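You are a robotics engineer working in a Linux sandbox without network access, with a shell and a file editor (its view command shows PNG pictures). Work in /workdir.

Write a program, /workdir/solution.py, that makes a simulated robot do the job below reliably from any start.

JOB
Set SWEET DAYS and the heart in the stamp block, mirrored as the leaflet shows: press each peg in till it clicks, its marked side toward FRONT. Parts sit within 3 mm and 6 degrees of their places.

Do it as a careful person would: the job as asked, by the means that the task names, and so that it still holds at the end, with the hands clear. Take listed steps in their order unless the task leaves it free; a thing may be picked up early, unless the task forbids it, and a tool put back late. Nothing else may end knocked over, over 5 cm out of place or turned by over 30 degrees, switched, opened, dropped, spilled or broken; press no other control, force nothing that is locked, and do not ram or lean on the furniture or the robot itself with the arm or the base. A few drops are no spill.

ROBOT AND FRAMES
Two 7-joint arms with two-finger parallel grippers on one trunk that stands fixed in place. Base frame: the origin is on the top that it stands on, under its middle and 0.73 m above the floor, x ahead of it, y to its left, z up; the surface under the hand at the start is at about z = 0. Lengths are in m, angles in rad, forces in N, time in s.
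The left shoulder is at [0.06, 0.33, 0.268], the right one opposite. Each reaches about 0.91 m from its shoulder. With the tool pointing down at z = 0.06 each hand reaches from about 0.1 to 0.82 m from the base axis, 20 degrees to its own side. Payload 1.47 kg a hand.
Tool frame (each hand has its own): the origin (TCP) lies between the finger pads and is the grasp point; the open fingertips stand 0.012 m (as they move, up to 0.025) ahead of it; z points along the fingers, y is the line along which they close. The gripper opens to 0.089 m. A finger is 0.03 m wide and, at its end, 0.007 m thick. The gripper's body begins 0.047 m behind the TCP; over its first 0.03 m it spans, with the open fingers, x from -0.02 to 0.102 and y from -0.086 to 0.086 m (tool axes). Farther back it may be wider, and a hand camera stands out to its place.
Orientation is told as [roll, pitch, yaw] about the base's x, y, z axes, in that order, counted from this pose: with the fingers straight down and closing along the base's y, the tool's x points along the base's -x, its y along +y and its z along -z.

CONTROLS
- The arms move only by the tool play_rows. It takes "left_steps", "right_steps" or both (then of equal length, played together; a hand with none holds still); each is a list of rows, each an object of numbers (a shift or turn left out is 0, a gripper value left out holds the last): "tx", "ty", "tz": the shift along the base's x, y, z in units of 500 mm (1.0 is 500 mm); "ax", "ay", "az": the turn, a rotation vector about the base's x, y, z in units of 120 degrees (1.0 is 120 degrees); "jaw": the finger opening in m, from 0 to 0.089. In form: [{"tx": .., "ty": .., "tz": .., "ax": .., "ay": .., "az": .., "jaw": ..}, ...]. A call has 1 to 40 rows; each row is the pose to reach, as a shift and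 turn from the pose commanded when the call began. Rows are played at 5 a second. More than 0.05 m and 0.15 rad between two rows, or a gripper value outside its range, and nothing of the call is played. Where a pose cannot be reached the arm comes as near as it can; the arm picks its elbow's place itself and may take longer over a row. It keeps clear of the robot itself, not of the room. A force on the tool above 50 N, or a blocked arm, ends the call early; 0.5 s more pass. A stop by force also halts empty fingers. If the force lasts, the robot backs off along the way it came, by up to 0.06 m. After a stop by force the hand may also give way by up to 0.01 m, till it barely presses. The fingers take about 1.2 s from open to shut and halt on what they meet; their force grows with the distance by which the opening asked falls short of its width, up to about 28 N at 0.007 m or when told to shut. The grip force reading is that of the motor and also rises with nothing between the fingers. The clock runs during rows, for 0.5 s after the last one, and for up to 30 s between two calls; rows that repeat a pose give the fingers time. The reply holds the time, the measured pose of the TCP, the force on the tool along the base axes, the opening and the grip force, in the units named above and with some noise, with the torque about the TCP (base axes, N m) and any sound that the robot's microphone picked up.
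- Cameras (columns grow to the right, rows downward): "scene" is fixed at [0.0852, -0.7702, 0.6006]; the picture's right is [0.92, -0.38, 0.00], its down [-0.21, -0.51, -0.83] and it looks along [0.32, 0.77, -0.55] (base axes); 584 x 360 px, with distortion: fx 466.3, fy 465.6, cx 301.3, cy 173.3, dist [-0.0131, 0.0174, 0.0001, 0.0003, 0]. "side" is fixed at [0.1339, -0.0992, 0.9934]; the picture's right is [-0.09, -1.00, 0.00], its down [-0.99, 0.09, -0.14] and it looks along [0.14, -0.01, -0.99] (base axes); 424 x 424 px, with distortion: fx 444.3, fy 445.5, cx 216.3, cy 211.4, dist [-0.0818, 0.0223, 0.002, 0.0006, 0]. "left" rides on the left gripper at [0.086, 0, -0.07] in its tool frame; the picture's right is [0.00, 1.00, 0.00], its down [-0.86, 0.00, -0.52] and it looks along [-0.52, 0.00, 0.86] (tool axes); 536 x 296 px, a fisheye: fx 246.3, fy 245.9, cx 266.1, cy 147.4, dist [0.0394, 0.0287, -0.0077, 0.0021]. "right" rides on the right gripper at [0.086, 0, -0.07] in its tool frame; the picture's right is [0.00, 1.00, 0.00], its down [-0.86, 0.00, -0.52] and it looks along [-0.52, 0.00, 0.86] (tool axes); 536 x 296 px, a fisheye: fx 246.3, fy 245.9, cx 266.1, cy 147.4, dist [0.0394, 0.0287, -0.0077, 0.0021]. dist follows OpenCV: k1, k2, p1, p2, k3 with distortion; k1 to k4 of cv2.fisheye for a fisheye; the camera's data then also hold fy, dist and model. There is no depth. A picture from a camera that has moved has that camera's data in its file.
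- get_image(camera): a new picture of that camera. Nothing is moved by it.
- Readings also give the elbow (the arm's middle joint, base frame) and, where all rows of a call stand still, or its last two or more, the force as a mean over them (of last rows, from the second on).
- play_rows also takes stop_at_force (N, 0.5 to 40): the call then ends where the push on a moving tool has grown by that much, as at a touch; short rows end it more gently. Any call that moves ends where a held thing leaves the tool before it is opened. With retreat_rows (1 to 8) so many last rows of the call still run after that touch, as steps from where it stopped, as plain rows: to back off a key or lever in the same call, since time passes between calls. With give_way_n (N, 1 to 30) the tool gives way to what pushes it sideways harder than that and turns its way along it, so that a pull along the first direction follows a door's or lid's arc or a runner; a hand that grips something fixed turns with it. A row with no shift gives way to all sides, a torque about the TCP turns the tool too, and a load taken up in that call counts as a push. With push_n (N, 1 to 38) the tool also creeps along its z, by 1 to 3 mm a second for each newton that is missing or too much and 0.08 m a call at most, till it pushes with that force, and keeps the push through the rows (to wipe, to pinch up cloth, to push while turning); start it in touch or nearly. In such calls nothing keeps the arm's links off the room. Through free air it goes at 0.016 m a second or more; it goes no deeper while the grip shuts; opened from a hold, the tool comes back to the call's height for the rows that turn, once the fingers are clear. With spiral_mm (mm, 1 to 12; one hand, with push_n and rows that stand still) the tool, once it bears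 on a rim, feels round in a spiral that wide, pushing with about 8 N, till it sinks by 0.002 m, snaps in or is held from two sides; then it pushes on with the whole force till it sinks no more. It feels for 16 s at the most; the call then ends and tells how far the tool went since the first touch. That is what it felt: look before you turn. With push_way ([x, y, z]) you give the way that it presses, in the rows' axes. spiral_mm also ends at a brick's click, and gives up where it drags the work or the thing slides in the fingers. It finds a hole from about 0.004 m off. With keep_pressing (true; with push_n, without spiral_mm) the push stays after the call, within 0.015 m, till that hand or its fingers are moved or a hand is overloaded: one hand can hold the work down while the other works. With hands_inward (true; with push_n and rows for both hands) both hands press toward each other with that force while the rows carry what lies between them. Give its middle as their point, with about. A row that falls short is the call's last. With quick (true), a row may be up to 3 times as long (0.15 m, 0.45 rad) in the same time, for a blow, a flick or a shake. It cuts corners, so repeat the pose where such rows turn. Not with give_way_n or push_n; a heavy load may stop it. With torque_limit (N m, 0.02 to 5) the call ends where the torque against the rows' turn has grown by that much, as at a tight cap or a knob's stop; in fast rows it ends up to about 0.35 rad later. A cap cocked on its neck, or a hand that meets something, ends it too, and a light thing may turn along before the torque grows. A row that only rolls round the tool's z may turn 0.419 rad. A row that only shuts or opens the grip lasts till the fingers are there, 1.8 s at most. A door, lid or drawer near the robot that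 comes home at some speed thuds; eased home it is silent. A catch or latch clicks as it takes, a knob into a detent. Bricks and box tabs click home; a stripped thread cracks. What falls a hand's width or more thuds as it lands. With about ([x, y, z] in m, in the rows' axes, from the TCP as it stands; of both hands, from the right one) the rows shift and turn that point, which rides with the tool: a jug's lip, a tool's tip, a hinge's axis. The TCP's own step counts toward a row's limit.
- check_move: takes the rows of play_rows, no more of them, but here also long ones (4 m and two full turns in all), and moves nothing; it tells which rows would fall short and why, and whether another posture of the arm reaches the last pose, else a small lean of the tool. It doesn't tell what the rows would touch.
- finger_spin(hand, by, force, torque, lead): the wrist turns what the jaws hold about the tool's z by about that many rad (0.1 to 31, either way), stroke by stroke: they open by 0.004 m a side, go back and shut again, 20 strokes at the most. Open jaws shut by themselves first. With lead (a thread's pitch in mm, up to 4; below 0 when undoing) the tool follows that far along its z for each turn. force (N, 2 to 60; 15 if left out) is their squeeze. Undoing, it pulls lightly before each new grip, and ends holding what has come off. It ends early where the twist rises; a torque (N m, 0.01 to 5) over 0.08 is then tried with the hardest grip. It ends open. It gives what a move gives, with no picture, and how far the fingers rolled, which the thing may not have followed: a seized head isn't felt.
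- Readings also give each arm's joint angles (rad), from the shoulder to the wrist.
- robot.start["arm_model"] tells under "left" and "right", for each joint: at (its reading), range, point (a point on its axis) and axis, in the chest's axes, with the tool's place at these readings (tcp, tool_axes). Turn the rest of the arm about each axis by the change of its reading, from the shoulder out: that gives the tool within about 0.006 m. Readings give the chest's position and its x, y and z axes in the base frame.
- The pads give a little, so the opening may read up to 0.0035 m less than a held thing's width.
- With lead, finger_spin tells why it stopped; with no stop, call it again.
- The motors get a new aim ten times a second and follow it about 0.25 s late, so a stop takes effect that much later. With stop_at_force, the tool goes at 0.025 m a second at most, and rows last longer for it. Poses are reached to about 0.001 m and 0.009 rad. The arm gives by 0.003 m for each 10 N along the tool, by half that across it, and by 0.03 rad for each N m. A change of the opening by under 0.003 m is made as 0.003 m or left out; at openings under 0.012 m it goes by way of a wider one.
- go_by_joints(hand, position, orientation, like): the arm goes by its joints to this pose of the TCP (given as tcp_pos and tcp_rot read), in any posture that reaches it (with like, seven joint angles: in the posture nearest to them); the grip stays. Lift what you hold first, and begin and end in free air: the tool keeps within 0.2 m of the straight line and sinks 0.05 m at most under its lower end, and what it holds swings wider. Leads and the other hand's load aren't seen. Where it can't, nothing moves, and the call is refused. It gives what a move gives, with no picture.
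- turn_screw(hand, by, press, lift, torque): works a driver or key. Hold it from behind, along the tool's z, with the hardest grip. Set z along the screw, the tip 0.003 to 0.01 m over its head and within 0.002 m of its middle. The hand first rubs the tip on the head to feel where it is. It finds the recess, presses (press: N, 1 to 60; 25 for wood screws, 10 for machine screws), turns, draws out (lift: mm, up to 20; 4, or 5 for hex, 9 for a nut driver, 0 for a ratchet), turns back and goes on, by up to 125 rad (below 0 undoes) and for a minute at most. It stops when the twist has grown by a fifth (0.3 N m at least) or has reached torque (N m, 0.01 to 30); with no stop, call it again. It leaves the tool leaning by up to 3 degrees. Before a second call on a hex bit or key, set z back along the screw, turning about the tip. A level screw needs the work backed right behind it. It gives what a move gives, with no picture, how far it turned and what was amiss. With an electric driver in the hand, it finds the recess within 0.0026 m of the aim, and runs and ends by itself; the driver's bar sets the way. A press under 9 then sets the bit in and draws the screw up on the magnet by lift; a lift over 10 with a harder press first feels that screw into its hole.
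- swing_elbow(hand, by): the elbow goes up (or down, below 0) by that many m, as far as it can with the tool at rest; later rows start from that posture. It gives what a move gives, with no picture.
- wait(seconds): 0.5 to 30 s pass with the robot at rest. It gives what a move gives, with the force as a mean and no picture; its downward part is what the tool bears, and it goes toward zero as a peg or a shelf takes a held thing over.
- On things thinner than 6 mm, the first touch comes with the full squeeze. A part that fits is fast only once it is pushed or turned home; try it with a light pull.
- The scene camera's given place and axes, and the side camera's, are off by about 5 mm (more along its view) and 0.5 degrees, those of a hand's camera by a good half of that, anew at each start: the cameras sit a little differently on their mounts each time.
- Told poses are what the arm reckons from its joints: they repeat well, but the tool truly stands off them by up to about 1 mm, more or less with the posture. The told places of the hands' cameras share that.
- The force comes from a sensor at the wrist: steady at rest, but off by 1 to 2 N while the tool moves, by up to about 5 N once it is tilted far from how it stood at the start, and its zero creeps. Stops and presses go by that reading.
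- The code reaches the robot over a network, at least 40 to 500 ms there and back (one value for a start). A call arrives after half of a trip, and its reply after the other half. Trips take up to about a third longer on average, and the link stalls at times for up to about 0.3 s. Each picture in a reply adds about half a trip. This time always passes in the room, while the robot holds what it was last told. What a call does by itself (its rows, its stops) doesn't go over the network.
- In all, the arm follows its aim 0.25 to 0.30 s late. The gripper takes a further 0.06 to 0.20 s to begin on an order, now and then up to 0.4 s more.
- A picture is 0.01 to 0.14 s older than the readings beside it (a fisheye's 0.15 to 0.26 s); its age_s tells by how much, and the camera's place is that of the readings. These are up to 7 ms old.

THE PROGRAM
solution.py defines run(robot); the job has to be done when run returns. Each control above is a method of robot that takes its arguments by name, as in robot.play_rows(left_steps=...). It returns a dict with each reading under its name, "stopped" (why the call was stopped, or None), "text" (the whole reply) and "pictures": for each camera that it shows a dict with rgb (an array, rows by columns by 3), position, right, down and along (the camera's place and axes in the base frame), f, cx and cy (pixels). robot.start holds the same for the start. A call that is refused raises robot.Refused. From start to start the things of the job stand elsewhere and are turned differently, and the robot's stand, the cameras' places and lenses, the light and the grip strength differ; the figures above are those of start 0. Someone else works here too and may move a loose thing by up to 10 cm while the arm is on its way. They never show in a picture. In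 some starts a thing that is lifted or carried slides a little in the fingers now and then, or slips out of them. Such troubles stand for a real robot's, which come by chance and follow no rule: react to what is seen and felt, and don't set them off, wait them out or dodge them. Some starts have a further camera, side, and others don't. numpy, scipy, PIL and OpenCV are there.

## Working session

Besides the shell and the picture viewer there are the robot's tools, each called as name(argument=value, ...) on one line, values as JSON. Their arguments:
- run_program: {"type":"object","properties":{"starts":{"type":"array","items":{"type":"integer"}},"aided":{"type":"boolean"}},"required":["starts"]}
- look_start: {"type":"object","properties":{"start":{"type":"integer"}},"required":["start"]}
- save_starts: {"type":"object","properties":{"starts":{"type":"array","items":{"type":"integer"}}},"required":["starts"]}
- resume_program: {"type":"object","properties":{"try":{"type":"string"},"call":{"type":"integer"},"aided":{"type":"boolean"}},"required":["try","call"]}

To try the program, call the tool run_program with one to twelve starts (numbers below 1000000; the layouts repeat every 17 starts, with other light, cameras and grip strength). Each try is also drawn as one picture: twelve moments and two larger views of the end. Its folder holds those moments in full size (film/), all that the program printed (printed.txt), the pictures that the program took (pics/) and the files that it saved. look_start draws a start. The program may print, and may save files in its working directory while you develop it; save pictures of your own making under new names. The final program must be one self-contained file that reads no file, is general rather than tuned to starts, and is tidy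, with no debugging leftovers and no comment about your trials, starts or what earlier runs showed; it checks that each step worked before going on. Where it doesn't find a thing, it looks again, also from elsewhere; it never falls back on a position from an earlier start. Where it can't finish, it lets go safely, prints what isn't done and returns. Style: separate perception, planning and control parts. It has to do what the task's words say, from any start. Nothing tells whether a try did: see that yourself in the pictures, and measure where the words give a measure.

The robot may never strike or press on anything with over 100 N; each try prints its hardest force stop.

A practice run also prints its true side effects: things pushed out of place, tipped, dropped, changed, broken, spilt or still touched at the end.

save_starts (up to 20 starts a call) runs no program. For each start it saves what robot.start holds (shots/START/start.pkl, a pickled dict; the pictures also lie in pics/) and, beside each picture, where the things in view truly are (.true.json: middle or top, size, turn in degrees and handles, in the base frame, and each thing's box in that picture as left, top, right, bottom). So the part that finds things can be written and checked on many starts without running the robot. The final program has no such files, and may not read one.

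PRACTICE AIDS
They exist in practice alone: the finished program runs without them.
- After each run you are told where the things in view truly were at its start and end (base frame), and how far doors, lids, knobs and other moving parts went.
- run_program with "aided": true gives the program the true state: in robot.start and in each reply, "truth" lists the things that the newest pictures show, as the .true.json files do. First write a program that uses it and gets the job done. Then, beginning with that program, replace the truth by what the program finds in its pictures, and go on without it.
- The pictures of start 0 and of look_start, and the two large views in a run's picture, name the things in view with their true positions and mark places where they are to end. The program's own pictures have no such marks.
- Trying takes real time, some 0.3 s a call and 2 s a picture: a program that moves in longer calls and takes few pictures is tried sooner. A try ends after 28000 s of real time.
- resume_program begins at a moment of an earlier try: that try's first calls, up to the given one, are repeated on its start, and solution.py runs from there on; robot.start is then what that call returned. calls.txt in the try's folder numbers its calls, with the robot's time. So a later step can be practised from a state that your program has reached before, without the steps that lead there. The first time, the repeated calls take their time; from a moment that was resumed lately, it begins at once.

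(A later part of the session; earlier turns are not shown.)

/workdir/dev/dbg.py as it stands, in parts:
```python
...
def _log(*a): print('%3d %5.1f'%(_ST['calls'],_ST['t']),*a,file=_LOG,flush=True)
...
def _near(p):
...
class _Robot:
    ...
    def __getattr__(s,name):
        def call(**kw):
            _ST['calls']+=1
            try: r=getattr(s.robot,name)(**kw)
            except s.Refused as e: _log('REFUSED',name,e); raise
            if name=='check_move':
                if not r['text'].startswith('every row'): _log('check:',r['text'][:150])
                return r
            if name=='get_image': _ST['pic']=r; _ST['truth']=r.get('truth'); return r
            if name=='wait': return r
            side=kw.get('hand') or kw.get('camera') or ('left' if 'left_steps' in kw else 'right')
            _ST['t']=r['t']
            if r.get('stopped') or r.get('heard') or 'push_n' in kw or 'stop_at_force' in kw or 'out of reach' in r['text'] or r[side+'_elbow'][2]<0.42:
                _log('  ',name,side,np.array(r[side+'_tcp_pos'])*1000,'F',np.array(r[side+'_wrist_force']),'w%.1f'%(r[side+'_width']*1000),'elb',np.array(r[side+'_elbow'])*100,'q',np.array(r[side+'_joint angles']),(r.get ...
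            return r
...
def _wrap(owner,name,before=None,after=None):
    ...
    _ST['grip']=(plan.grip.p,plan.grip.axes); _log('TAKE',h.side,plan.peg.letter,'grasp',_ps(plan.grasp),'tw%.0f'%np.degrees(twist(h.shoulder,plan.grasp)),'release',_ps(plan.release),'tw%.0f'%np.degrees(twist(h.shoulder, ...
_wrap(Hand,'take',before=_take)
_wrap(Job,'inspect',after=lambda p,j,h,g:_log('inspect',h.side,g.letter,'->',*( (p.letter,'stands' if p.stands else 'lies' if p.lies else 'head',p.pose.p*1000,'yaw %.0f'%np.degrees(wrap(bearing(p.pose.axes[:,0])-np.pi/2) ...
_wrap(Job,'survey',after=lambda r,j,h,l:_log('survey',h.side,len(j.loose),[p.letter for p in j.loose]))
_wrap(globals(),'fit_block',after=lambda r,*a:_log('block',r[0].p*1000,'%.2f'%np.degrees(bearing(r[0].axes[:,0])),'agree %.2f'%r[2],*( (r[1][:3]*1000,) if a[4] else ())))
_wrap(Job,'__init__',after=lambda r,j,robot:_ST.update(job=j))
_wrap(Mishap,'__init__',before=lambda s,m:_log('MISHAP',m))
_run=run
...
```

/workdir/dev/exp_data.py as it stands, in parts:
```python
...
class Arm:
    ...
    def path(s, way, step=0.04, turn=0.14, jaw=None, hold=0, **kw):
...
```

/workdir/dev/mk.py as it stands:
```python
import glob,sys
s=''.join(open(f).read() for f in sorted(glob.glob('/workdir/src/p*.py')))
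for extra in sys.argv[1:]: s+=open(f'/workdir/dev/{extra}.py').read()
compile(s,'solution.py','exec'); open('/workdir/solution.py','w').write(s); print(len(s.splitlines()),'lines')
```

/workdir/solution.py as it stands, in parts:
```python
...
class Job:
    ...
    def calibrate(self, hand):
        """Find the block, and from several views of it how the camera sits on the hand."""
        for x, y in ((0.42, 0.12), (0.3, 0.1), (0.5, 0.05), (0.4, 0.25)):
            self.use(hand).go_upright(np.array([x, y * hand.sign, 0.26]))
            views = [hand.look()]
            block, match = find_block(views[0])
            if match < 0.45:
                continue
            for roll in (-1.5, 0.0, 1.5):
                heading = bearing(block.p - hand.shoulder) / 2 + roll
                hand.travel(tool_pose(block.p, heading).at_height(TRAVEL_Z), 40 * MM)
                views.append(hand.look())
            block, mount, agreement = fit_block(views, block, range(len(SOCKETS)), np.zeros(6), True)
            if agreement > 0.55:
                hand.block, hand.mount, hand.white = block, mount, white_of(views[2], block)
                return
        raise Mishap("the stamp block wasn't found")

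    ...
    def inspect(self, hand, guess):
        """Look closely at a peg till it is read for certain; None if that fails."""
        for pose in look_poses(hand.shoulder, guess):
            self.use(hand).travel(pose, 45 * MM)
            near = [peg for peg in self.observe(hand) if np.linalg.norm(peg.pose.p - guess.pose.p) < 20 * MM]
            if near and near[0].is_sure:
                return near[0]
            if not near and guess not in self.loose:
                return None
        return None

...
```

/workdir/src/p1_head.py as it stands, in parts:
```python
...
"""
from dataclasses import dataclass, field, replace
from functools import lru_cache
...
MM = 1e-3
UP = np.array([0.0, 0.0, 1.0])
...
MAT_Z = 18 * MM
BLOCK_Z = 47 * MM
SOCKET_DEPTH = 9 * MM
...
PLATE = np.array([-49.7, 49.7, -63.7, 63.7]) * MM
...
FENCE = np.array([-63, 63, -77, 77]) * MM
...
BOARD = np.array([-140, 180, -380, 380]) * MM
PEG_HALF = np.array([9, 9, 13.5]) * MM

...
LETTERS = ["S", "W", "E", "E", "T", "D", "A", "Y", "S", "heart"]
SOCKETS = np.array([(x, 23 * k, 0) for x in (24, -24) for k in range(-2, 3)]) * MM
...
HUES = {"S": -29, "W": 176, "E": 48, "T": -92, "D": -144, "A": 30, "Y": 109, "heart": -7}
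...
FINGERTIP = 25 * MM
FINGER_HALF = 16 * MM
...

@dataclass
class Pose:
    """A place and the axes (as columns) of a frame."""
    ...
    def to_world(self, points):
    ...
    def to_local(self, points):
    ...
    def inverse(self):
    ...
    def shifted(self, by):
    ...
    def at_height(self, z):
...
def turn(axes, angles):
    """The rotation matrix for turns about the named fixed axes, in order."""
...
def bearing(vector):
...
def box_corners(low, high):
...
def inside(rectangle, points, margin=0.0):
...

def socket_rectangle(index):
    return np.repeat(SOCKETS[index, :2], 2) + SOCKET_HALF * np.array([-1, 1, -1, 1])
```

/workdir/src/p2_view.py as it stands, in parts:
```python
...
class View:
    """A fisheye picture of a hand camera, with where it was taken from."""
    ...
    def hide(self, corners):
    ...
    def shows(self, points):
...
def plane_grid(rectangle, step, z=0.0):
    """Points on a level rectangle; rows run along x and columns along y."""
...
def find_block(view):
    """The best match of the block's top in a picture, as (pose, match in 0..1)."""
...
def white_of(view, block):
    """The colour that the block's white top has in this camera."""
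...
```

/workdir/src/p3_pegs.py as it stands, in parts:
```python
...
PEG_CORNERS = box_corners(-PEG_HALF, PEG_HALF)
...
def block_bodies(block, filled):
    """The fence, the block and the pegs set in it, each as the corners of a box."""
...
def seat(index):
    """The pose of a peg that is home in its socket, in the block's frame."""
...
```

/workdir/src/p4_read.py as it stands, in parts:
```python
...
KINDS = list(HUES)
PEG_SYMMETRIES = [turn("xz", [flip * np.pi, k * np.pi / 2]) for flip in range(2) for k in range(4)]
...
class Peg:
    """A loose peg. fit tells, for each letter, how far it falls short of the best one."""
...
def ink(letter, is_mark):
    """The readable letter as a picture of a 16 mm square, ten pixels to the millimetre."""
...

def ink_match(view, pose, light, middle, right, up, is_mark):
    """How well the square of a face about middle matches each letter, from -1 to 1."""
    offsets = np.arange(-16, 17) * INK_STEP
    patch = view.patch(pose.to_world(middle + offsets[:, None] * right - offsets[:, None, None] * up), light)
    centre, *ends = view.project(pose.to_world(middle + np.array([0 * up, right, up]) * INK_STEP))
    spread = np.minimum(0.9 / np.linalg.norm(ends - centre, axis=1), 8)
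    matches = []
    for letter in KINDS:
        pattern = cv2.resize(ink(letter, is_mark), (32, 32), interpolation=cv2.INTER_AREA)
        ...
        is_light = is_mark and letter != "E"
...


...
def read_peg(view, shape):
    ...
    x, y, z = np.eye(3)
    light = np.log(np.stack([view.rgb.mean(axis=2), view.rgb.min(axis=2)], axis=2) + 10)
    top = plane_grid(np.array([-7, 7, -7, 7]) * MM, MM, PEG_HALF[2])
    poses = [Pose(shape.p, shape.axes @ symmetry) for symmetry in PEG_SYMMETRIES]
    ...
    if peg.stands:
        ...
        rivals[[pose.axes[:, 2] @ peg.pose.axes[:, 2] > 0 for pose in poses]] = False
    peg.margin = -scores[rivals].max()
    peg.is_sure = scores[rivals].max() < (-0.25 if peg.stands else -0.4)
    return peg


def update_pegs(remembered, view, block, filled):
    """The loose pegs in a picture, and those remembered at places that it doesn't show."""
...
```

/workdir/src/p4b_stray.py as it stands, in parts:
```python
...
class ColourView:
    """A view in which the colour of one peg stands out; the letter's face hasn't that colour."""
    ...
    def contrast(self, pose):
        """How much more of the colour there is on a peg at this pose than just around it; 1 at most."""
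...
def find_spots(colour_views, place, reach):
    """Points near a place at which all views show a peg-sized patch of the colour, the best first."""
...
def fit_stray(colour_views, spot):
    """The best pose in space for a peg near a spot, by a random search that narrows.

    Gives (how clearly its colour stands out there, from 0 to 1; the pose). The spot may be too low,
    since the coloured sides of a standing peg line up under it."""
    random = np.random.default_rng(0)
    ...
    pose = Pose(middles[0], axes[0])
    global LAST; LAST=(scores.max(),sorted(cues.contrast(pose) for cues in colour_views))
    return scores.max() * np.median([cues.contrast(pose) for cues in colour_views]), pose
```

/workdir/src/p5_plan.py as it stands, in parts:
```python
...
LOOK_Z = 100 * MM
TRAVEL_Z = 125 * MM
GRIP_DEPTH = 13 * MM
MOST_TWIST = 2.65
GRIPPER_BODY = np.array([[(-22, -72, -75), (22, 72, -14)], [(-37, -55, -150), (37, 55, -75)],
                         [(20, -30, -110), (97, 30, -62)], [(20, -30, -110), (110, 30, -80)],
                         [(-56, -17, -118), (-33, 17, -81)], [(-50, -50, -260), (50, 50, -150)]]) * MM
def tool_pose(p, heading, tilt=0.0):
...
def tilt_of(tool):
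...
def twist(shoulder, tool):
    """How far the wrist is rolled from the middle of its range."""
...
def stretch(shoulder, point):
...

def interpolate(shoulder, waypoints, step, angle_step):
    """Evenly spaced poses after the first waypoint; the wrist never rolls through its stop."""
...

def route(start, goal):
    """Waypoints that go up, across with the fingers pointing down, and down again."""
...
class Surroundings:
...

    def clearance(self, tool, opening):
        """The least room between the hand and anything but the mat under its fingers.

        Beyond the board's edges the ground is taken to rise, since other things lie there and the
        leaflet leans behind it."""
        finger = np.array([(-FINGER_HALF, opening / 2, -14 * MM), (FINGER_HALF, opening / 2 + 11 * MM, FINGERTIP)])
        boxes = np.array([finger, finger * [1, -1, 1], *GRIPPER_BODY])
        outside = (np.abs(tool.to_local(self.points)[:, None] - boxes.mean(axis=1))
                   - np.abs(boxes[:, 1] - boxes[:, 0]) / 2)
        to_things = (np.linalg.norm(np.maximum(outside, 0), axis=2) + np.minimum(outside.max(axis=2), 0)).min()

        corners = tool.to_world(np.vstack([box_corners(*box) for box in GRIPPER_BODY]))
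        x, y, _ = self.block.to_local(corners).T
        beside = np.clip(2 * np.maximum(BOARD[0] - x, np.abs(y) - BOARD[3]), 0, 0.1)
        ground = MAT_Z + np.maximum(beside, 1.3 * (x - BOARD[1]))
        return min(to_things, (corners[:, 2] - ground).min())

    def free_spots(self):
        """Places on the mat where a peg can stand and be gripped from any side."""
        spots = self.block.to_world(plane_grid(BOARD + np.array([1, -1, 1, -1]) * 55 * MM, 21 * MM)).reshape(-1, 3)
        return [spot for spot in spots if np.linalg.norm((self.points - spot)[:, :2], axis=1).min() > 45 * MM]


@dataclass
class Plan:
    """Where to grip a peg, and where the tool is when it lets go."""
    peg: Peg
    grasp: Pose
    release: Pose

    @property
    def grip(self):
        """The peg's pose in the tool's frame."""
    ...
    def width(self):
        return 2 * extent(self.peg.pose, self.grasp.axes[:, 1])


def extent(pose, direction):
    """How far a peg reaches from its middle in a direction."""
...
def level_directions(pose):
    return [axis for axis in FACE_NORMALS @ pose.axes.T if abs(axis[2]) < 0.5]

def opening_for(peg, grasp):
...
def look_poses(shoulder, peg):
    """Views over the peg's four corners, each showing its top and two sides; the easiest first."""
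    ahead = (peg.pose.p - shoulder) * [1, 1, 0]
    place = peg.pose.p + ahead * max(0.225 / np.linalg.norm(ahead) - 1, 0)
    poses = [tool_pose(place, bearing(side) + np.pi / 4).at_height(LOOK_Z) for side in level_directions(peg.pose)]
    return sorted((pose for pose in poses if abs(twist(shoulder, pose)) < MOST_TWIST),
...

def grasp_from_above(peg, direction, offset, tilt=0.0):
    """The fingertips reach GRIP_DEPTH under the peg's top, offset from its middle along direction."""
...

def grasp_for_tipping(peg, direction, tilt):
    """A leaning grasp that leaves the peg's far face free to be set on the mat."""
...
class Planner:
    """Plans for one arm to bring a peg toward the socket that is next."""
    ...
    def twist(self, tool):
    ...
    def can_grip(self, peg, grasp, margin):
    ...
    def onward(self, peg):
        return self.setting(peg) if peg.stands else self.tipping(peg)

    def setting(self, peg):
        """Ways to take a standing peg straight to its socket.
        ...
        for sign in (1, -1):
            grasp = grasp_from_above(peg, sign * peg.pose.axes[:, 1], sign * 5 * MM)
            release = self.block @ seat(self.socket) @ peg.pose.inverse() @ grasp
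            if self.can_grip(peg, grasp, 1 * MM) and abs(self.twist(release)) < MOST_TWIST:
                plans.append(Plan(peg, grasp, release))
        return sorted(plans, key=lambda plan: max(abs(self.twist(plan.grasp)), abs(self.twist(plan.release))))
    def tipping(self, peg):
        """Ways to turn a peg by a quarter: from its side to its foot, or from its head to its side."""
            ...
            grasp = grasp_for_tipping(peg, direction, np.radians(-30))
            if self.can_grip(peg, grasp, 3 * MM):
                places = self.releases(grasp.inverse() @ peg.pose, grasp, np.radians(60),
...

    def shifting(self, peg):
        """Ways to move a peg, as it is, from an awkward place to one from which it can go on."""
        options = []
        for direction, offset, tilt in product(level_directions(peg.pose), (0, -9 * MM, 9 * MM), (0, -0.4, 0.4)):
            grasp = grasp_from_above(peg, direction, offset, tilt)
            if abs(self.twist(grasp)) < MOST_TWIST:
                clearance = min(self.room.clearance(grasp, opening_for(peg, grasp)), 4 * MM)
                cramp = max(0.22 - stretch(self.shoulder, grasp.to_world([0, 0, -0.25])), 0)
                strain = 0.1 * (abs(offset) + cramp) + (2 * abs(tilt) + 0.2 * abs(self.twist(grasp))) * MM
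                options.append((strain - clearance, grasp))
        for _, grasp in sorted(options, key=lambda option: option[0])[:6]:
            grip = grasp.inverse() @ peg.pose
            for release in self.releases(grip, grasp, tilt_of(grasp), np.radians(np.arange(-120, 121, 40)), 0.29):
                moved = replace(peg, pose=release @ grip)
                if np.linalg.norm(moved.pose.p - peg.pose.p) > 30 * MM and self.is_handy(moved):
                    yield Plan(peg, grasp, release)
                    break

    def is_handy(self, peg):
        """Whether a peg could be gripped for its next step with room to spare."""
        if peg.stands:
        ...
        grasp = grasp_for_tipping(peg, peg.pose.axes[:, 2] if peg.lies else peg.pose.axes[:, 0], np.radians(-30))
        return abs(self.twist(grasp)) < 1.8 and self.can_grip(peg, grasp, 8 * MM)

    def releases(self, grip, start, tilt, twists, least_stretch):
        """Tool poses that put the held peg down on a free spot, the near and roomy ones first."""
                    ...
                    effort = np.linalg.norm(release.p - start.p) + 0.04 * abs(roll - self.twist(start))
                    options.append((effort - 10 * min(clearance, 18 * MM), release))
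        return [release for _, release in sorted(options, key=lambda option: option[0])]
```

```bash
cd /workdir; python - <<'E'
def sub(f,a,b):
    s=open(f).read(); assert s.count(a)==1,(f,a,s.count(a)); open(f,'w').write(s.replace(a,b))
sub('src/p4b_stray.py','''    global LAST; LAST=(scores.max(),sorted(cues.contrast(pose) for cues in colour_views))
''','')
sub('src/p4b_stray.py','''    Gives (how clearly its colour stands out there, from 0 to 1; the pose). The spot may be too low,
    since the coloured sides of a standing peg line up under it."""''','''    Gives (score, pose). The spot may be too low, as the coloured sides of a standing peg line up under it."""''')
open('src/p4b_stray.py','a').write('''

def find_strays(views, place, letter, lookalikes, block):
    """Where a peg of the letter's colour might be around a place, as a list of (score, pose)."""
    colour_views = [ColourView(view, letter, lookalikes) for view in views]
    fits = [fit_stray(colour_views, spot) for spot in find_spots(colour_views, place, 0.15)]
    return [(score, pose) for score, pose in fits
            if score > 0.18 and pose.p[2] > ground_height(block, pose.p) + 2 * MM]
''')
sub('src/p1_head.py','''def socket_rectangle''','''def ground_height(block, points):
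    """The height of the block, the mat, the table or the leaning leaflet under some points."""
    local = block.to_local(points)
    beyond = np.maximum(LEAFLET_SLOPE * (local[..., 0] - LEAFLET_FOOT), 0)
    return np.select([inside(PLATE, local), inside(BOARD, local)], [BLOCK_Z, MAT_Z], beyond)


def socket_rectangle''')
sub('src/p1_head.py','''PEG_HALF =''','''LEAFLET_FOOT = 195 * MM
LEAFLET_SLOPE = 1.37
PEG_HALF =''')
f='src/p4_read.py'
sub(f,'''    peg.margin = -scores[rivals].max()
''','')
sub(f,'''    light = np.log(np.stack([view.rgb.mean(axis=2), view.rgb.min(axis=2)], axis=2) + 10)
    top =''','''    light = ink_light(view)
    top =''')
sub(f,'''def ink_match(''','''def ink_light(view):
    """The picture in two channels: one that shows dark ink, and one that shows white ink."""
    return np.log(np.stack([view.rgb.mean(axis=2), view.rgb.min(axis=2)], axis=2) + 10)


def ink_match(''')
sub(f,'''def update_pegs(''','''def is_turned_wrongly(view, pose, letter):
    """Whether the letter of an upright peg in the fingers plainly reads another way than its pose says."""
    x, y, z = np.eye(3)
    light = ink_light(view)
    matches = [max(ink_match(view, Pose(pose.p + slide * UP, pose.axes @ symmetry), light, z * PEG_HALF, y, x, False)
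                   [KINDS.index(letter)] for slide in np.arange(-6, 3, 2) * MM)
               for symmetry in PEG_SYMMETRIES[:4]]
    return max(matches) > max(matches[0] + 0.15, 0.7)


def update_pegs(''')

f='src/p5_plan.py'
sub(f,'TRAVEL_Z = 125 * MM\n','TRAVEL_Z = 116 * MM\nSEARCH_Z = 145 * MM\n')
sub(f,'MOST_TWIST = 2.65\n','MOST_TWIST = 2.65\nLEAST_STRETCH = 225 * MM\n')
sub(f,'''def interpolate(''','''def cramp(shoulder, tool):
    """By how much the wrist is too near the shoulder for the elbow to fold with ease."""
    return max(LEAST_STRETCH - stretch(shoulder, tool.to_world([0, 0, -0.25])), 0)


def uncramped(shoulder, place):
    """The nearest place over which the upright hand isn't cramped."""
    return place + (place - shoulder) * [1, 1, 0] * max(LEAST_STRETCH / stretch(shoulder, place) - 1, 0)


def interpolate(''')
s=open(f).read()
a=s.index('    def clearance'); b=s.index('@dataclass\nclass Plan')
s=s[:a]+'''    def clearance(self, tool, opening):
        """The least room between the hand and anything else; the fingertips may come near the ground.

        Other things lie beside the board, so a hand that works on it has to stay high beyond its edges."""
        finger = np.array([(-FINGER_HALF, opening / 2, -14 * MM), (FINGER_HALF, opening / 2 + 11 * MM, FINGERTIP)])
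        boxes = np.array([finger, finger * [1, -1, 1], *GRIPPER_BODY])
        outside = (np.abs(tool.to_local(self.points)[:, None] - boxes.mean(axis=1))
                   - np.abs(boxes[:, 1] - boxes[:, 0]) / 2)
        to_things = (np.linalg.norm(np.maximum(outside, 0), axis=2) + np.minimum(outside.max(axis=2), 0)).min()

        corners = tool.to_world([box_corners(*box) for box in boxes])
        heights = corners[..., 2] - ground_height(self.block, corners)
        fingers, body = heights[:2], heights[2:]
        if inside(BOARD, self.block.to_local(tool.p)):
            body = body - np.clip(-2 * self.to_edge(corners[2:]), 0, 0.12)
        return min(to_things, body.min(), *fingers[fingers < 0])

    def to_edge(self, points):
        """How far inside the board's edges some points are."""
        local = self.block.to_local(points)[..., :2]
        return np.minimum(local - BOARD[::2], BOARD[1::2] - local).min(axis=-1)

    def free_spots(self):
        """Places on the mat where a peg can stand and be gripped from any side."""
        spots = self.block.to_world(plane_grid(BOARD + np.array([1, -1, 1, -1]) * 55 * MM, 21 * MM)).reshape(-1, 3)
        return [spot for spot in spots if np.linalg.norm((self.points - spot)[:, :2], axis=1).min() > 45 * MM]


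'''+s[b:]
open(f,'w').write(s)
sub(f,'''        return 2 * extent(self.peg.pose, self.grasp.axes[:, 1])

''','''        return 2 * PEG_HALF[np.abs(self.grip.axes[1]).argmax()]

''')
sub(f,'abs(axis[2]) < 0.5]','abs(axis[2]) < 0.6]')
sub(f,'''    ahead = (peg.pose.p - shoulder) * [1, 1, 0]
    place = peg.pose.p + ahead * max(0.225 / np.linalg.norm(ahead) - 1, 0)
    poses =''','''    place = uncramped(shoulder, peg.pose.p)
    poses =''')
s=open(f).read()
a=s.index('def grasp_from_above'); b=s.index('def grasp_for_tipping')
s=s[:a]+'''def poses_around(shoulder, place, height):
    """Views of a place from three sides."""
    place = uncramped(shoulder, place)
    return [tool_pose(place, bearing(place - shoulder) + roll).at_height(height) for roll in (-1.6, 0.0, 1.6)]


def grasp_from_above(peg, heading, offset, tilt=0.0):
    """The fingertips reach GRIP_DEPTH under the peg's top, offset from its middle along the heading."""
    tool = tool_pose(np.zeros(3), heading, tilt)
    height = min(extent(peg.pose, UP), PEG_HALF[2]) - GRIP_DEPTH + FINGER_HALF * abs(np.sin(tilt))
    return tool.shifted(peg.pose.p + turn("z", heading) @ [offset, 0, height] - FINGERTIP * tool.axes[:, 2])


'''+s[b:]
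a=s.index('    def shifting'); b=s.index('    def is_handy')
s=s[:a]+'''    def shifting(self, peg):
        """Ways to move a peg, as it is, from an awkward place to one from which it can go on."""
        options = []
        for normal, offset, tilt, lift in product(level_directions(peg.pose), (0, -9 * MM, 9 * MM),
                                                  (0, -0.4, 0.4), (0, 4 * MM)):
            grasp = grasp_from_above(peg, bearing(normal) + np.pi / 2, offset, tilt).shifted(lift * UP)
            if abs(self.twist(grasp)) < MOST_TWIST:
                clearance = min(self.room.clearance(grasp, opening_for(peg, grasp)), 4 * MM)
                strain = (0.1 * (abs(offset) + cramp(self.shoulder, grasp)) + 0.4 * lift
                          + (8 * abs(normal[2]) + 2 * abs(tilt) + 0.2 * abs(self.twist(grasp))) * MM)
                options.append((strain - clearance, grasp))
        for _, grasp in sorted(options, key=lambda option: option[0])[:6]:
            grip = grasp.inverse() @ peg.pose
            for release in self.releases(grip, grasp, tilt_of(grasp), np.radians(np.arange(-120, 121, 40)), 0.29):
                moved = replace(peg, pose=release @ grip)
                if np.linalg.norm(moved.pose.p - peg.pose.p) > 30 * MM and (not peg.is_sure or self.is_handy(moved)):
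                    yield Plan(peg, grasp, release)
                    break

'''+s[b:]
open(f,'w').write(s)
sub(f,'grasp_from_above(peg, sign * peg.pose.axes[:, 1], sign * 5 * MM)','grasp_from_above(peg, bearing(sign * peg.pose.axes[:, 1]), sign * 5 * MM)')
sub(f,'''        return self.setting(peg) if peg.stands else self.tipping(peg)''','''        """Ways to the next step, for a peg that has been read."""
        if not peg.is_sure:
            return []
        return self.setting(peg) if peg.stands else self.tipping(peg)''')
sub(f,'''            if self.can_grip(peg, grasp, 3 * MM):''','''            if self.can_grip(peg, grasp, 3 * MM) and not cramp(self.shoulder, grasp):''')
sub(f,'''        return abs(self.twist(grasp)) < 1.8 and self.can_grip(peg, grasp, 8 * MM)''','''        return abs(self.twist(grasp)) < 1.8 and self.can_grip(peg, grasp, 8 * MM) and not cramp(self.shoulder, grasp)''')
sub(f,'''                    options.append((effort - 10 * min(clearance, 18 * MM), release))''','''                    room = 10 * min(clearance, 18 * MM) + 2 * min(self.room.to_edge(spot), 0.12)
                    options.append((effort - room, release))''')
E
cat > src/p6_control.py <<'E'


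# --------------------------------------------------------------------------
# Control: one hand
# --------------------------------------------------------------------------

APPROACH = 28 * MM


class Mishap(Exception):
    """A step didn't work, and may be tried anew."""


class Hand:
    """An arm with its gripper and its camera."""

    def __init__(self, robot, side):
        self.robot, self.side = robot, side
        self.sign = 1 if side == "left" else -1
        self.shoulder = np.add(robot.start["arm_model"][side]["point"][0], robot.start["chest position"])
        self.mount, self.white = np.zeros(6), np.ones(3)
        self.block = None
        self.is_parked = False
        self.note(robot.start)

    def note(self, reply):
        self.pose = Pose(np.array(reply[f"{self.side}_tcp_pos"]),
                         turn("xyz", reply[f"{self.side}_tcp_rot"]) * [-1, 1, -1])
        self.opening = reply[f"{self.side}_width"]
        return reply

    def rows(self, poses, jaw=None):
        rows = []
        for pose in poses:
            shift = (pose.p - self.pose.p) / 0.5
            spin = Rotation.from_matrix(pose.axes @ self.pose.axes.T).as_rotvec() / np.radians(120)
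            row = dict(zip(("tx", "ty", "tz", "ax", "ay", "az"), map(float, np.r_[shift, spin])))
            rows.append(row if jaw is None else {**row, "jaw": float(jaw)})
        return {f"{self.side}_steps": rows}

    def command(self, control, **arguments):
        self.is_parked = False
        try:
            return self.note(control(**arguments))
        except self.robot.Refused as refusal:
            raise Mishap(f"a move of the {self.side} hand was refused: {refusal}") from refusal

    def play(self, poses, jaw=None, **options):
        return self.command(self.robot.play_rows, **self.rows(poses, jaw), **options)

    def check_arrival(self, reply, goal):
        angle = Rotation.from_matrix(goal.axes @ self.pose.axes.T).magnitude()
        if reply["stopped"] or np.linalg.norm(goal.p - self.pose.p) > 5 * MM or angle > 0.08:
            raise Mishap(f"the {self.side} hand didn't arrive: {reply['stopped'] or 'out of reach'}")

    def first_in_reach(self, plans):
        """The first of the plans that the arm can follow from where it is; None if there is none."""
        for plan in plans:
            waypoints = [self.pose, *route(self.pose, plan.grasp), *route(plan.grasp, plan.release)]
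            rows = self.rows(interpolate(self.shoulder, waypoints, 0.15, 0.6))
            with suppress(self.robot.Refused):
                if self.robot.check_move(**rows)["text"].startswith("every row is in reach"):
                    return plan
        return None

    def move(self, waypoints, jaw=None):
        """Go through waypoints in free air."""
        poses = interpolate(self.shoulder, [self.pose, *waypoints], 0.03, 0.13)
        for first in range(0, len(poses), 22):
            part = poses[first:first + 22]
            self.check_arrival(self.play(part, jaw), part[-1])

    def travel(self, goal, jaw=None):
        self.move(route(self.pose, goal), jaw)

    def rise(self, height=TRAVEL_Z):
        if self.pose.p[2] < height - 5 * MM:
            self.move([self.pose.at_height(height)])

    def feel_toward(self, goal, force):
        """Go slowly to a pose; tells whether something was touched on the way."""
        reply = self.play(interpolate(self.shoulder, [self.pose, goal], 4 * MM, 0.05), stop_at_force=force)
        if "force" in (reply["stopped"] or ""):
            return True
        self.check_arrival(reply, goal)
        return False

    def set_jaw(self, opening):
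        self.play([self.pose], opening)

    def go_upright(self, place):
        """Go to a place high up, with the elbow raised and the wrist in the middle of its range."""
        self.rise(0.18)
        swing = float(-self.sign * bearing(place - self.shoulder))
        reply = self.command(self.robot.go_by_joints, hand=self.side, position=list(map(float, place)),
                             orientation=[0.0, 0.0, np.pi], like=[swing, -0.3, 0.0, 2.3, 0.0, 1.1, swing])
        self.check_arrival(reply, tool_pose(place, 0.0))

    def park(self):
        if not self.is_parked:
            self.go_upright(self.shoulder + [0.3, 0.07 * self.sign, 0.02])
            self.is_parked = True

    def look(self):
        self.note(self.robot.wait(seconds=0.5))
        picture = self.robot.get_image(camera=self.side)["pictures"][self.side]
        return View(picture, self.pose, self.opening, self.mount, self.white)

    def look_around(self, place, height):
        """Views of a place from those of three sides that the arm reaches."""
        views = []
        for pose in poses_around(self.shoulder, place, height):
            with suppress(Mishap):
                self.travel(pose, 45 * MM)
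                views.append(self.look())
        return views

    def holds(self, plan):
        return abs(self.opening + 1 * MM - plan.width) < 3 * MM

    def grip(self, plan):
        self.travel(plan.grasp.shifted(APPROACH * UP), opening_for(plan.peg, plan.grasp))
        if self.feel_toward(plan.grasp, 5) and self.pose.p[2] > plan.grasp.p[2] + 4 * MM:
            raise Mishap("the fingers met something on their way down")
        self.set_jaw(0)
        if not self.holds(plan):
            raise Mishap("the fingers didn't close on the peg")

    def lower(self, release):
        """Bring the held peg to a pose and down till it rests."""
        self.travel(release.shifted(APPROACH * UP))
        self.feel_toward(release.shifted(-6 * MM * UP), 3)
        if self.pose.p[2] > release.p[2] + 10 * MM:
            raise Mishap("the peg met something on its way down")

    def let_go(self):
        self.set_jaw(min(self.opening + 12 * MM, 89 * MM))
        self.rise()

    def press(self, force, **options):
        """Push along the fingers; tells whether a click was heard, and how far they sank once in touch."""
        reply = self.play([self.pose], push_n=force, **options)
        went = reply.get(f"the {self.side} tool went since the first touch", np.zeros(3))
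        return any(sound in str(reply.get("heard")) for sound in ("snap", "click")), -went[2]
E
cat > src/p7_job.py <<'E'


# --------------------------------------------------------------------------
# Control: the job
# --------------------------------------------------------------------------

# Where a hand goes to find the block, on its own side, in the base frame.
BLOCK_LOOKOUTS = np.array([(420, 120, 260), (300, 100, 260), (500, 50, 260), (400, 250, 260)]) * MM
# Where a hand goes to look over its side of the board, in the block's frame.
LOOKOUTS = np.array([(0, 190, 190), (100, 190, 170), (-40, 250, 150), (60, 90, 150), (60, 280, 150)]) * MM
# The places around which a lost peg is looked for, in the block's frame.
SEARCH_PLACES = np.array(list(product((-170, 0, 160), range(-380, 381, 190), [0]))) * MM
MOST_STEPS_A_PEG = 16


class Job:
    """Sets the pegs one by one, with one hand at work while the other is parked."""

    def __init__(self, robot):
        self.hands = [Hand(robot, side) for side in ("left", "right")]
        self.loose = []
        self.done = 0
        self.setbacks = 0
        self.last_place = None
        self.may_be_on_block = False

    @property
    def letter(self):
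        return LETTERS[self.done]

    def hands_for(self, place):
        """Both hands, the one that reaches the place more easily first."""
        return sorted(self.hands, key=lambda hand: stretch(hand.shoulder, place))

    def use(self, hand):
        for other in self.hands:
            if other is not hand:
                other.park()
        return hand

    def fit_block(self, hand, views, block, mount_is_free):
        """Take over what the views say of the block and the camera, if they agree; tells whether they do."""
        for view, body in product(views, block_bodies(block, range(self.done))[2:]):
            view.hide(body)
        block, mount, agreement = fit_block(views, block, range(self.done, len(SOCKETS)), hand.mount, mount_is_free)
        if agreement > 0.55:
            hand.block, hand.mount = block, mount
        return agreement > 0.55

    def calibrate(self, hand):
        """Find the block, and from several views of it how the camera sits on the hand."""
        for lookout in BLOCK_LOOKOUTS:
            with suppress(Mishap):
                self.use(hand).go_upright(lookout * [1, hand.sign, 1])
                overview = hand.look()
                block, match = find_block(overview)
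                views = hand.look_around(block.p, 125 * MM) if match > 0.45 else []
                if len(views) > 1 and self.fit_block(hand, [overview, *views], block, True):
                    hand.white = white_of(views[1], hand.block)
                    return
        raise Mishap("the stamp block wasn't found")

    def observe(self, hand):
        """Take a picture and bring the list of loose pegs up to date; gives those that it shows."""
        seen, unseen = update_pegs(self.loose, hand.look(), hand.block, range(self.done))
        self.loose = seen + unseen
        return seen

    def survey(self, hand, lookout=LOOKOUTS[0]):
        self.use(hand).go_upright(hand.block.to_world(lookout * [1, hand.sign, 1]))
        self.observe(hand)

    def inspect(self, hand, guess):
        """Look closely at a peg till it is read for certain; None if that fails."""
        for pose in look_poses(hand.shoulder, guess):
            with suppress(Mishap):
                self.use(hand).travel(pose, 45 * MM)
                near = [peg for peg in self.observe(hand) if np.linalg.norm(peg.pose.p - guess.pose.p) < 20 * MM]
                if near and near[0].is_sure:
                    return near[0]
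                if not near and guess not in self.loose:
                    break
        return None

    def likeliest(self, pegs):
        return max(pegs, key=lambda peg: peg.fit[self.letter] + 0.1 * peg.stands, default=None)

    def find_on_mat(self):
        """The next peg, read from close by; None if it isn't found on the mat."""
        for round_number, lookout in enumerate(LOOKOUTS, 1):
            guess = self.likeliest(self.loose)
            for hand in self.hands_for(guess.pose.p) if guess else self.hands:
                self.survey(hand, lookout)
                tried = []
                while guess := self.likeliest(
                        peg for peg in self.loose
                        if peg.fit[self.letter] > -0.3 * round_number and self.hands_for(peg.pose.p)[0] is hand
                        and all(np.linalg.norm(peg.pose.p - place) > 15 * MM for place in tried)):
                    tried.append(guess.pose.p)
                    peg = self.inspect(hand, guess)
                    if peg and peg.letter == self.letter:
                        return peg
        return None

    def strays_around(self, place):
        hand = self.hands_for(place)[0]
        if hand.is_parked:
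            self.survey(hand)
        others = [(LETTERS[k], hand.block @ seat(k)) for k in range(self.done)]
        others += [(peg.letter, peg.pose) for peg in self.loose if peg.fit[self.letter] < -0.5]
        lookalikes = [pose for letter, pose in others if abs(HUES[letter] - HUES[self.letter]) < 30]
        views = self.use(hand).look_around(place, SEARCH_Z)
        return find_strays(views, place, self.letter, lookalikes, hand.block) if len(views) > 1 else []

    def find_stray(self, places, area=None):
        """The next peg, told by its colour alone, around some places and within an area; or None."""
        block, strays = self.hands[0].block, []
        for place in places:
            strays += [(score, pose) for score, pose in self.strays_around(place)
                       if area is None or inside(area, block.to_local(pose.p))]
            if any(score > 0.33 for score, _ in strays):
                break
        for _, rough in sorted(strays, key=lambda stray: -stray[0]):
            for _, pose in self.strays_around(rough.p):
                if np.linalg.norm(pose.p - rough.p) < 20 * MM:
                    self.loose = [peg for peg in self.loose if np.linalg.norm(peg.pose.p - pose.p) > 17 * MM]
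                    return Peg(pose, {kind: -float(kind != self.letter) for kind in KINDS}, False)
        return None

    def find_peg(self):
        """The next peg. One that has fallen on the block comes first, since it is in the way."""
        block = self.hands[0].block
        if self.may_be_on_block and (peg := self.find_stray([block.p], FENCE)):
            return peg
        self.may_be_on_block = False
        start = block.p if self.last_place is None else self.last_place
        places = sorted(block.to_world(SEARCH_PLACES), key=lambda place: np.linalg.norm(place - start))
        if peg := self.find_on_mat() or self.find_stray(places):
            return peg
        raise Mishap("the peg wasn't found")

    def choose_plan(self, peg):
        """A hand and its plan for the peg. After setbacks, other ways are tried first."""
        ways = list(product(self.hands_for(peg.pose.p), (Planner.onward, Planner.shifting)))
        first = max(self.setbacks - 1, 0) % len(ways)
        for hand, way in ways[first:] + ways[:first]:
            if hand.is_parked:
                self.survey(hand)
                peg = self.inspect(hand, peg) or peg
            others = [other for other in self.loose if np.linalg.norm(other.pose.p - peg.pose.p) > 15 * MM]
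            if plan := hand.first_in_reach(way(Planner(hand.shoulder, hand.block, self.done, others), peg)):
                return hand, plan, way is Planner.onward and peg.stands
        raise Mishap("no way was found to grip the peg")

    def advance(self):
        """Bring the next peg one step nearer to its socket. If that fails, it is put back."""
        hand, plan, goes_home = self.choose_plan(self.find_peg())
        self.last_place = plan.peg.pose.p
        hand.grip(plan)
        try:
            self.set_peg(hand, plan) if goes_home else self.move_peg(hand, plan)
        except Mishap:
            if hand.holds(plan):
                hand.lower(plan.grasp)
            else:
                self.last_place, self.may_be_on_block = hand.pose.p, True
            raise
        self.loose = [peg for peg in self.loose if peg is not plan.peg]

    def move_peg(self, hand, plan):
        """Put the held peg down on the mat."""
        hand.lower(plan.release)
        if not hand.holds(plan):
            raise Mishap("the peg has left the fingers")
        hand.let_go()
        self.loose.append(replace(plan.peg, pose=plan.release @ plan.grip))
        self.may_be_on_block = False

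    def set_peg(self, hand, plan):
        """Press the held peg into the next socket till it clicks."""
        hand.travel(plan.release.shifted(32 * MM * UP))
        view = hand.look()
        if not hand.holds(plan) or is_turned_wrongly(view, hand.pose @ plan.grip, self.letter):
            raise Mishap("the peg isn't held as planned")
        view.hide((hand.pose @ plan.grip).to_world(1.3 * PEG_CORNERS))
        self.fit_block(hand, [view], hand.block, False)

        home = hand.block @ seat(self.done) @ plan.grip.inverse()
        hand.move([home.at_height(hand.pose.p[2])])
        hand.feel_toward(home.shifted((SOCKET_DEPTH + 3 * MM) * UP), 4)
        if hand.pose.p[2] > home.p[2] + SOCKET_DEPTH + 10 * MM:
            raise Mishap("something is in the way of the socket")
        clicked, sank = hand.press(22, spiral_mm=4)
        if not clicked and sank < 3 * MM:
            hand.doubts_block = True
            raise Mishap("the peg didn't find the socket")
        hand.let_go()
        if not clicked:
            self.press_on_top(hand, home)
        self.done += 1

    def press_on_top(self, hand, home):
        """Press a peg that stands in its socket home with the shut fingers."""
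        resting = home.shifted(GRIP_DEPTH * UP)
        hand.set_jaw(0)
        hand.move([resting.shifted(10 * MM * UP)])
        hand.feel_toward(resting.shifted(-3 * MM * UP), 3)
        clicked, _ = hand.press(32)
        hand.move([resting.shifted(6 * MM * UP)])
        touched = hand.feel_toward(resting.shifted(-3 * MM * UP), 2)
        if not clicked and not (touched and hand.pose.p[2] < resting.p[2] + 1 * MM):
            raise Mishap("the peg didn't click")
        hand.rise()

    def free_hands(self):
        for hand in self.hands:
            if not hand.is_parked:
                with suppress(Mishap):
                    hand.let_go()

    def work(self):
        for hand in self.hands:
            hand.park()
        for hand in self.hands:
            self.calibrate(hand)
            self.survey(hand)
        for socket in range(len(SOCKETS)):
            for _ in range(MOST_STEPS_A_PEG):
                try:
                    self.advance()
                    self.setbacks = 0
                except Mishap as mishap:
                    print(f"Peg {self.letter}: {mishap}")
                    self.setbacks += 1
                    self.free_hands()
                if self.done > socket:
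                    break
            else:
                raise Mishap(f"peg {self.letter} could not be set")


def run(robot):
    job = Job(robot)
    try:
        job.work()
    except Mishap as mishap:
        print(f"Not done: {mishap}. Still to set: {' '.join(LETTERS[job.done:])}")
    for hand in job.hands:
        with suppress(Mishap):
            hand.park()
E
sed -i 's/^from dataclasses import dataclass, field, replace/from contextlib import suppress\nfrom dataclasses import dataclass, replace/' src/p1_head.py
```

```text
(no output)
```

```bash
cd /workdir; cat > dev/ed.py <<'E'
def sub(f,a,b):
    f='/workdir/src/'+f; s=open(f).read(); assert s.count(a)==1,(f,a,s.count(a)); open(f,'w').write(s.replace(a,b))
def between(f,a,b,new):
    f='/workdir/src/'+f; s=open(f).read(); i=s.index(a); j=s.index(b,i) if b else len(s); open(f,'w').write(s[:i]+new+s[j:])
E
python - <<'E'
import sys; sys.path.insert(0,'dev')
from ed import *
f='p5_plan.py'
sub(f,'''    release: Pose

''','''    release: Pose
    into_socket: bool = False

''')
sub(f,'plans.append(Plan(peg, grasp, release))','plans.append(Plan(peg, grasp, release, into_socket=True))')
f='p6_control.py'
sub(f,'''        self.is_parked = False
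        self.note(robot.start)''','''        self.is_parked = False
        self.free_opening = LOOK_OPENING
        self.note(robot.start)''')
sub(f,'APPROACH = 28 * MM\n','APPROACH = 28 * MM\nLOOK_OPENING = 45 * MM\n')
sub(f,'self.travel(pose, 45 * MM)','self.travel(pose, LOOK_OPENING)')
sub(f,'''        self.travel(plan.grasp.shifted(APPROACH * UP), opening_for(plan.peg, plan.grasp))''','''        self.free_opening = opening_for(plan.peg, plan.grasp)
        self.travel(plan.grasp.shifted(APPROACH * UP), self.free_opening)''')
sub(f,'self.set_jaw(min(self.opening + 12 * MM, 89 * MM))','self.set_jaw(self.free_opening)')
between(f,'        swing = float','    def park','''        goal, swing = tool_pose(place, 0.0), float(-self.sign * bearing(place - self.shoulder))
        try:
            reply = self.command(self.robot.go_by_joints, hand=self.side, position=list(map(float, place)),
                                 orientation=[0.0, 0.0, np.pi], like=[swing, -0.3, 0.0, 2.3, 0.0, 1.1, swing])
            self.check_arrival(reply, goal)
        except Mishap:
            self.travel(goal)

''')
f='p7_job.py'
sub(f,'def fit_block(self,','def refit(self,')
sub(f,'self.fit_block(hand, [overview','self.refit(hand, [overview')
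sub(f,'.travel(pose, 45 * MM)','.travel(pose, LOOK_OPENING)')
sub(f,'''        self.setbacks = 0
        self.last_place''','''        self.last_place''')
sub(f,'''    def use(self, hand):''','''    def loose_besides(self, pose):
        return [peg for peg in self.loose if np.linalg.norm(peg.pose.p - pose.p) > 16 * MM]

    def use(self, hand):''')
sub(f,'''                    self.loose = [peg for peg in self.loose if np.linalg.norm(peg.pose.p - pose.p) > 17 * MM]
''','')
between(f,'    def find_peg','def run(','''    def find_peg(self):
        """The next peg. One that has fallen on the block comes first, since it is in the way."""
        block = self.hands[0].block
        if self.may_be_on_block and (peg := self.find_stray([block.p], FENCE)):
            return peg
        self.may_be_on_block = False
        start = block.p if self.last_place is None else self.last_place
        places = sorted(block.to_world(SEARCH_PLACES), key=lambda place: np.linalg.norm(place - start))
        if peg := self.find_on_mat() or self.find_stray(places):
            return peg
        raise Mishap("it wasn't found")

    def choose_plan(self, peg, skip):
        """A hand and its plan for the peg; the first few ways are tried last if skip says so."""
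        ways = deque(product(self.hands_for(peg.pose.p), (Planner.onward, Planner.shifting)))
        ways.rotate(-skip)
        for hand, way in ways:
            if hand.is_parked:
                self.survey(hand)
                again = peg.is_sure and self.inspect(hand, peg)
                peg = again if again and again.letter == peg.letter else peg
            planner = Planner(hand.shoulder, hand.block, self.done, self.loose_besides(peg.pose))
            if plan := hand.first_in_reach(way(planner, peg)):
                return hand, plan
        raise Mishap("no way was found to grip it")

    def carry_out(self, hand, plan):
        """Grip a peg and deliver it; if that fails, it is put back."""
        self.last_place = plan.peg.pose.p
        hand.grip(plan)
        self.loose = self.loose_besides(plan.peg.pose)
        try:
            if plan.into_socket:
                self.set_peg(hand, plan)
            else:
                self.put_on_mat(hand, plan)
        except Mishap:
            if hand.holds(plan):
                hand.lower(plan.grasp)
            else:
                self.last_place, self.may_be_on_block = hand.pose.p, True
            raise
        self.may_be_on_block = False
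        hand.let_go()

    def put_on_mat(self, hand, plan):
        hand.lower(plan.release)
        if not hand.holds(plan):
            raise Mishap("it has left the fingers")
        self.loose.append(replace(plan.peg, pose=plan.release @ plan.grip))

    def set_peg(self, hand, plan):
        """Press the held peg into the next socket till it clicks."""
        hand.travel(plan.release.shifted(32 * MM * UP))
        view = hand.look()
        if not hand.holds(plan) or is_turned_wrongly(view, hand.pose @ plan.grip, self.letter):
            raise Mishap("it isn't held as planned")
        view.hide((hand.pose @ plan.grip).to_world(1.3 * PEG_CORNERS))
        self.refit(hand, [view], hand.block, False)

        home = hand.block @ seat(self.done) @ plan.grip.inverse()
        hand.feel_toward(home.shifted((SOCKET_DEPTH + 3 * MM) * UP), 4)
        if hand.pose.p[2] > home.p[2] + SOCKET_DEPTH + 10 * MM:
            raise Mishap("something is in the way of its socket")
        clicked, sank = hand.press(22, spiral_mm=4)
        if not clicked and sank < 3 * MM:
            raise Mishap("it didn't find its socket")
        if not clicked:
            hand.let_go()
            hand.press_from_above(home.shifted(GRIP_DEPTH * UP))
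        self.done += 1

    def set_next_peg(self):
        """Bring the next peg to its socket step by step. Setbacks lead to other ways and to a new calibration."""
        socket, setbacks, skip = self.done, 0, 0
        for _ in range(MOST_STEPS_A_PEG):
            try:
                self.carry_out(*self.choose_plan(self.find_peg(), skip))
                skip = 0
            except Mishap as mishap:
                print(f"Peg {LETTERS[socket]}: {mishap}")
                skip, setbacks = setbacks, setbacks + 1
                self.recover(afresh=setbacks % 4 == 0)
            if self.done > socket:
                return
        raise Mishap(f"peg {self.letter} could not be set")

    def recover(self, afresh):
        """Open the hand and lift it clear; if asked, forget what was assumed and measure the block anew."""
        for hand in self.hands:
            if not hand.is_parked:
                with suppress(Mishap):
                    hand.let_go()
        if afresh:
            self.may_be_on_block = False
            for hand in self.hands:
                with suppress(Mishap):
                    self.calibrate(hand)

    def work(self):
        for hand in self.hands:
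            hand.park()
        for hand in self.hands:
            self.calibrate(hand)
            self.survey(hand)
        while self.done < len(LETTERS):
            self.set_next_peg()


''')
open('src/p6_control.py','a').write('''
    def press_from_above(self, home):
        """Press a peg that stands in its socket with the shut fingers, which end at home if it goes in."""
        self.move([home.shifted(12 * MM * UP)], 0)
        self.set_jaw(0)
        self.feel_toward(home, 3)
        clicked, _ = self.press(32)
        self.move([home.shifted(5 * MM * UP)])
        touched = self.feel_toward(home.shifted(-3 * MM * UP), 2)
        if not clicked and not (touched and self.pose.p[2] < home.p[2] + 1 * MM):
            raise Mishap("it didn't click")
''')
sub('p1_head.py','from contextlib','from collections import deque\nfrom contextlib')
s=open('dev/dbg.py').read()
s=s.replace("_wrap(Hand,'take',before=_take)","_wrap(Hand,'grip',before=_take)").replace("if r.get('stopped') or r.get('heard') or 'push_n' in kw or 'stop_at_force' in kw or","if r.get('stopped') or r.get('heard') or 'push_n' in kw or")
s=s.replace("lambda r,j,h,l:_log('survey'","lambda r,j,h,*l:_log('survey'")
s=s.replace("_wrap(Mishap,","_wrap(Job,'strays_around',after=lambda r,j,p:_log('strays around',p*1000,*['%.2f %s tilt %.0f %s;'%(s,q.p*1000,np.degrees(np.arccos(q.axes[2,2])),_near(q.p)) for s,q in r]))\n_wrap(Mishap,")
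open('dev/dbg.py','w').write(s)
E
cat > dev/inject.py <<'E'


# ---- DEV: injected troubles ----
_RNG=None
def _rng(h):
    global _RNG
    if _RNG is None: _RNG=np.random.default_rng(int(h.mount[0]*1e9)%100000)
    return _RNG
_set=Job.set_peg; _press=Hand.press; _N=dict(drops=0,weak=0,off=0)
def set_peg(self,hand,plan):
    r=_rng(hand); u=r.random()
    if u<0.4 and _N['drops']<5:
        _N['drops']+=1
        goal=plan.release.at_height(TRAVEL_Z); back=(plan.grasp.p-goal.p)*[1,1,0]; back*=r.uniform(0,0.07)/np.linalg.norm(back)
        hand.travel(goal.shifted(back)); hand.set_jaw(30*MM); hand.set_jaw(0); hand.look()
        _log('INJECTED DROP',self.letter,[(t['name'][:4],hand.block.to_local(t['centre'])*1000,t['tilt']) for t in _ST['truth'] or [] if 'peg' in t['name'] and abs(t['centre'][2]-0.0515)>0.0011 and (abs(t['centre'][2]-0.0295)>0.003 or inside(FENCE,hand.block.to_local(t['centre']),0.02))])
        raise Mishap('dropped on purpose')
    if u>0.93 and not _N['weak']:
        _N['weak']=1; _log('INJECTED WEAK PRESS')
        def weak(h,force,**o):
            Hand.press=_press; h.feel_toward(h.pose.shifted(-12*MM*UP),3); return False,0.006
        Hand.press=weak
    elif u>0.86 and not _N['off']:
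        _N['off']=1; _log('INJECTED OFFSET')
        def off(h,force,**o):
            Hand.press=_press; h.move([h.pose.shifted(np.array([-0.009*np.sign(SOCKETS[self.done][0]),0,0]))]); return _press(h,force,**o)
        Hand.press=off
    _set(self,hand,plan)
Job.set_peg=set_peg
E
python dev/mk.py dbg inject; python -m pyflakes solution.py 2>/dev/null | head
```

```text
1438 lines
```

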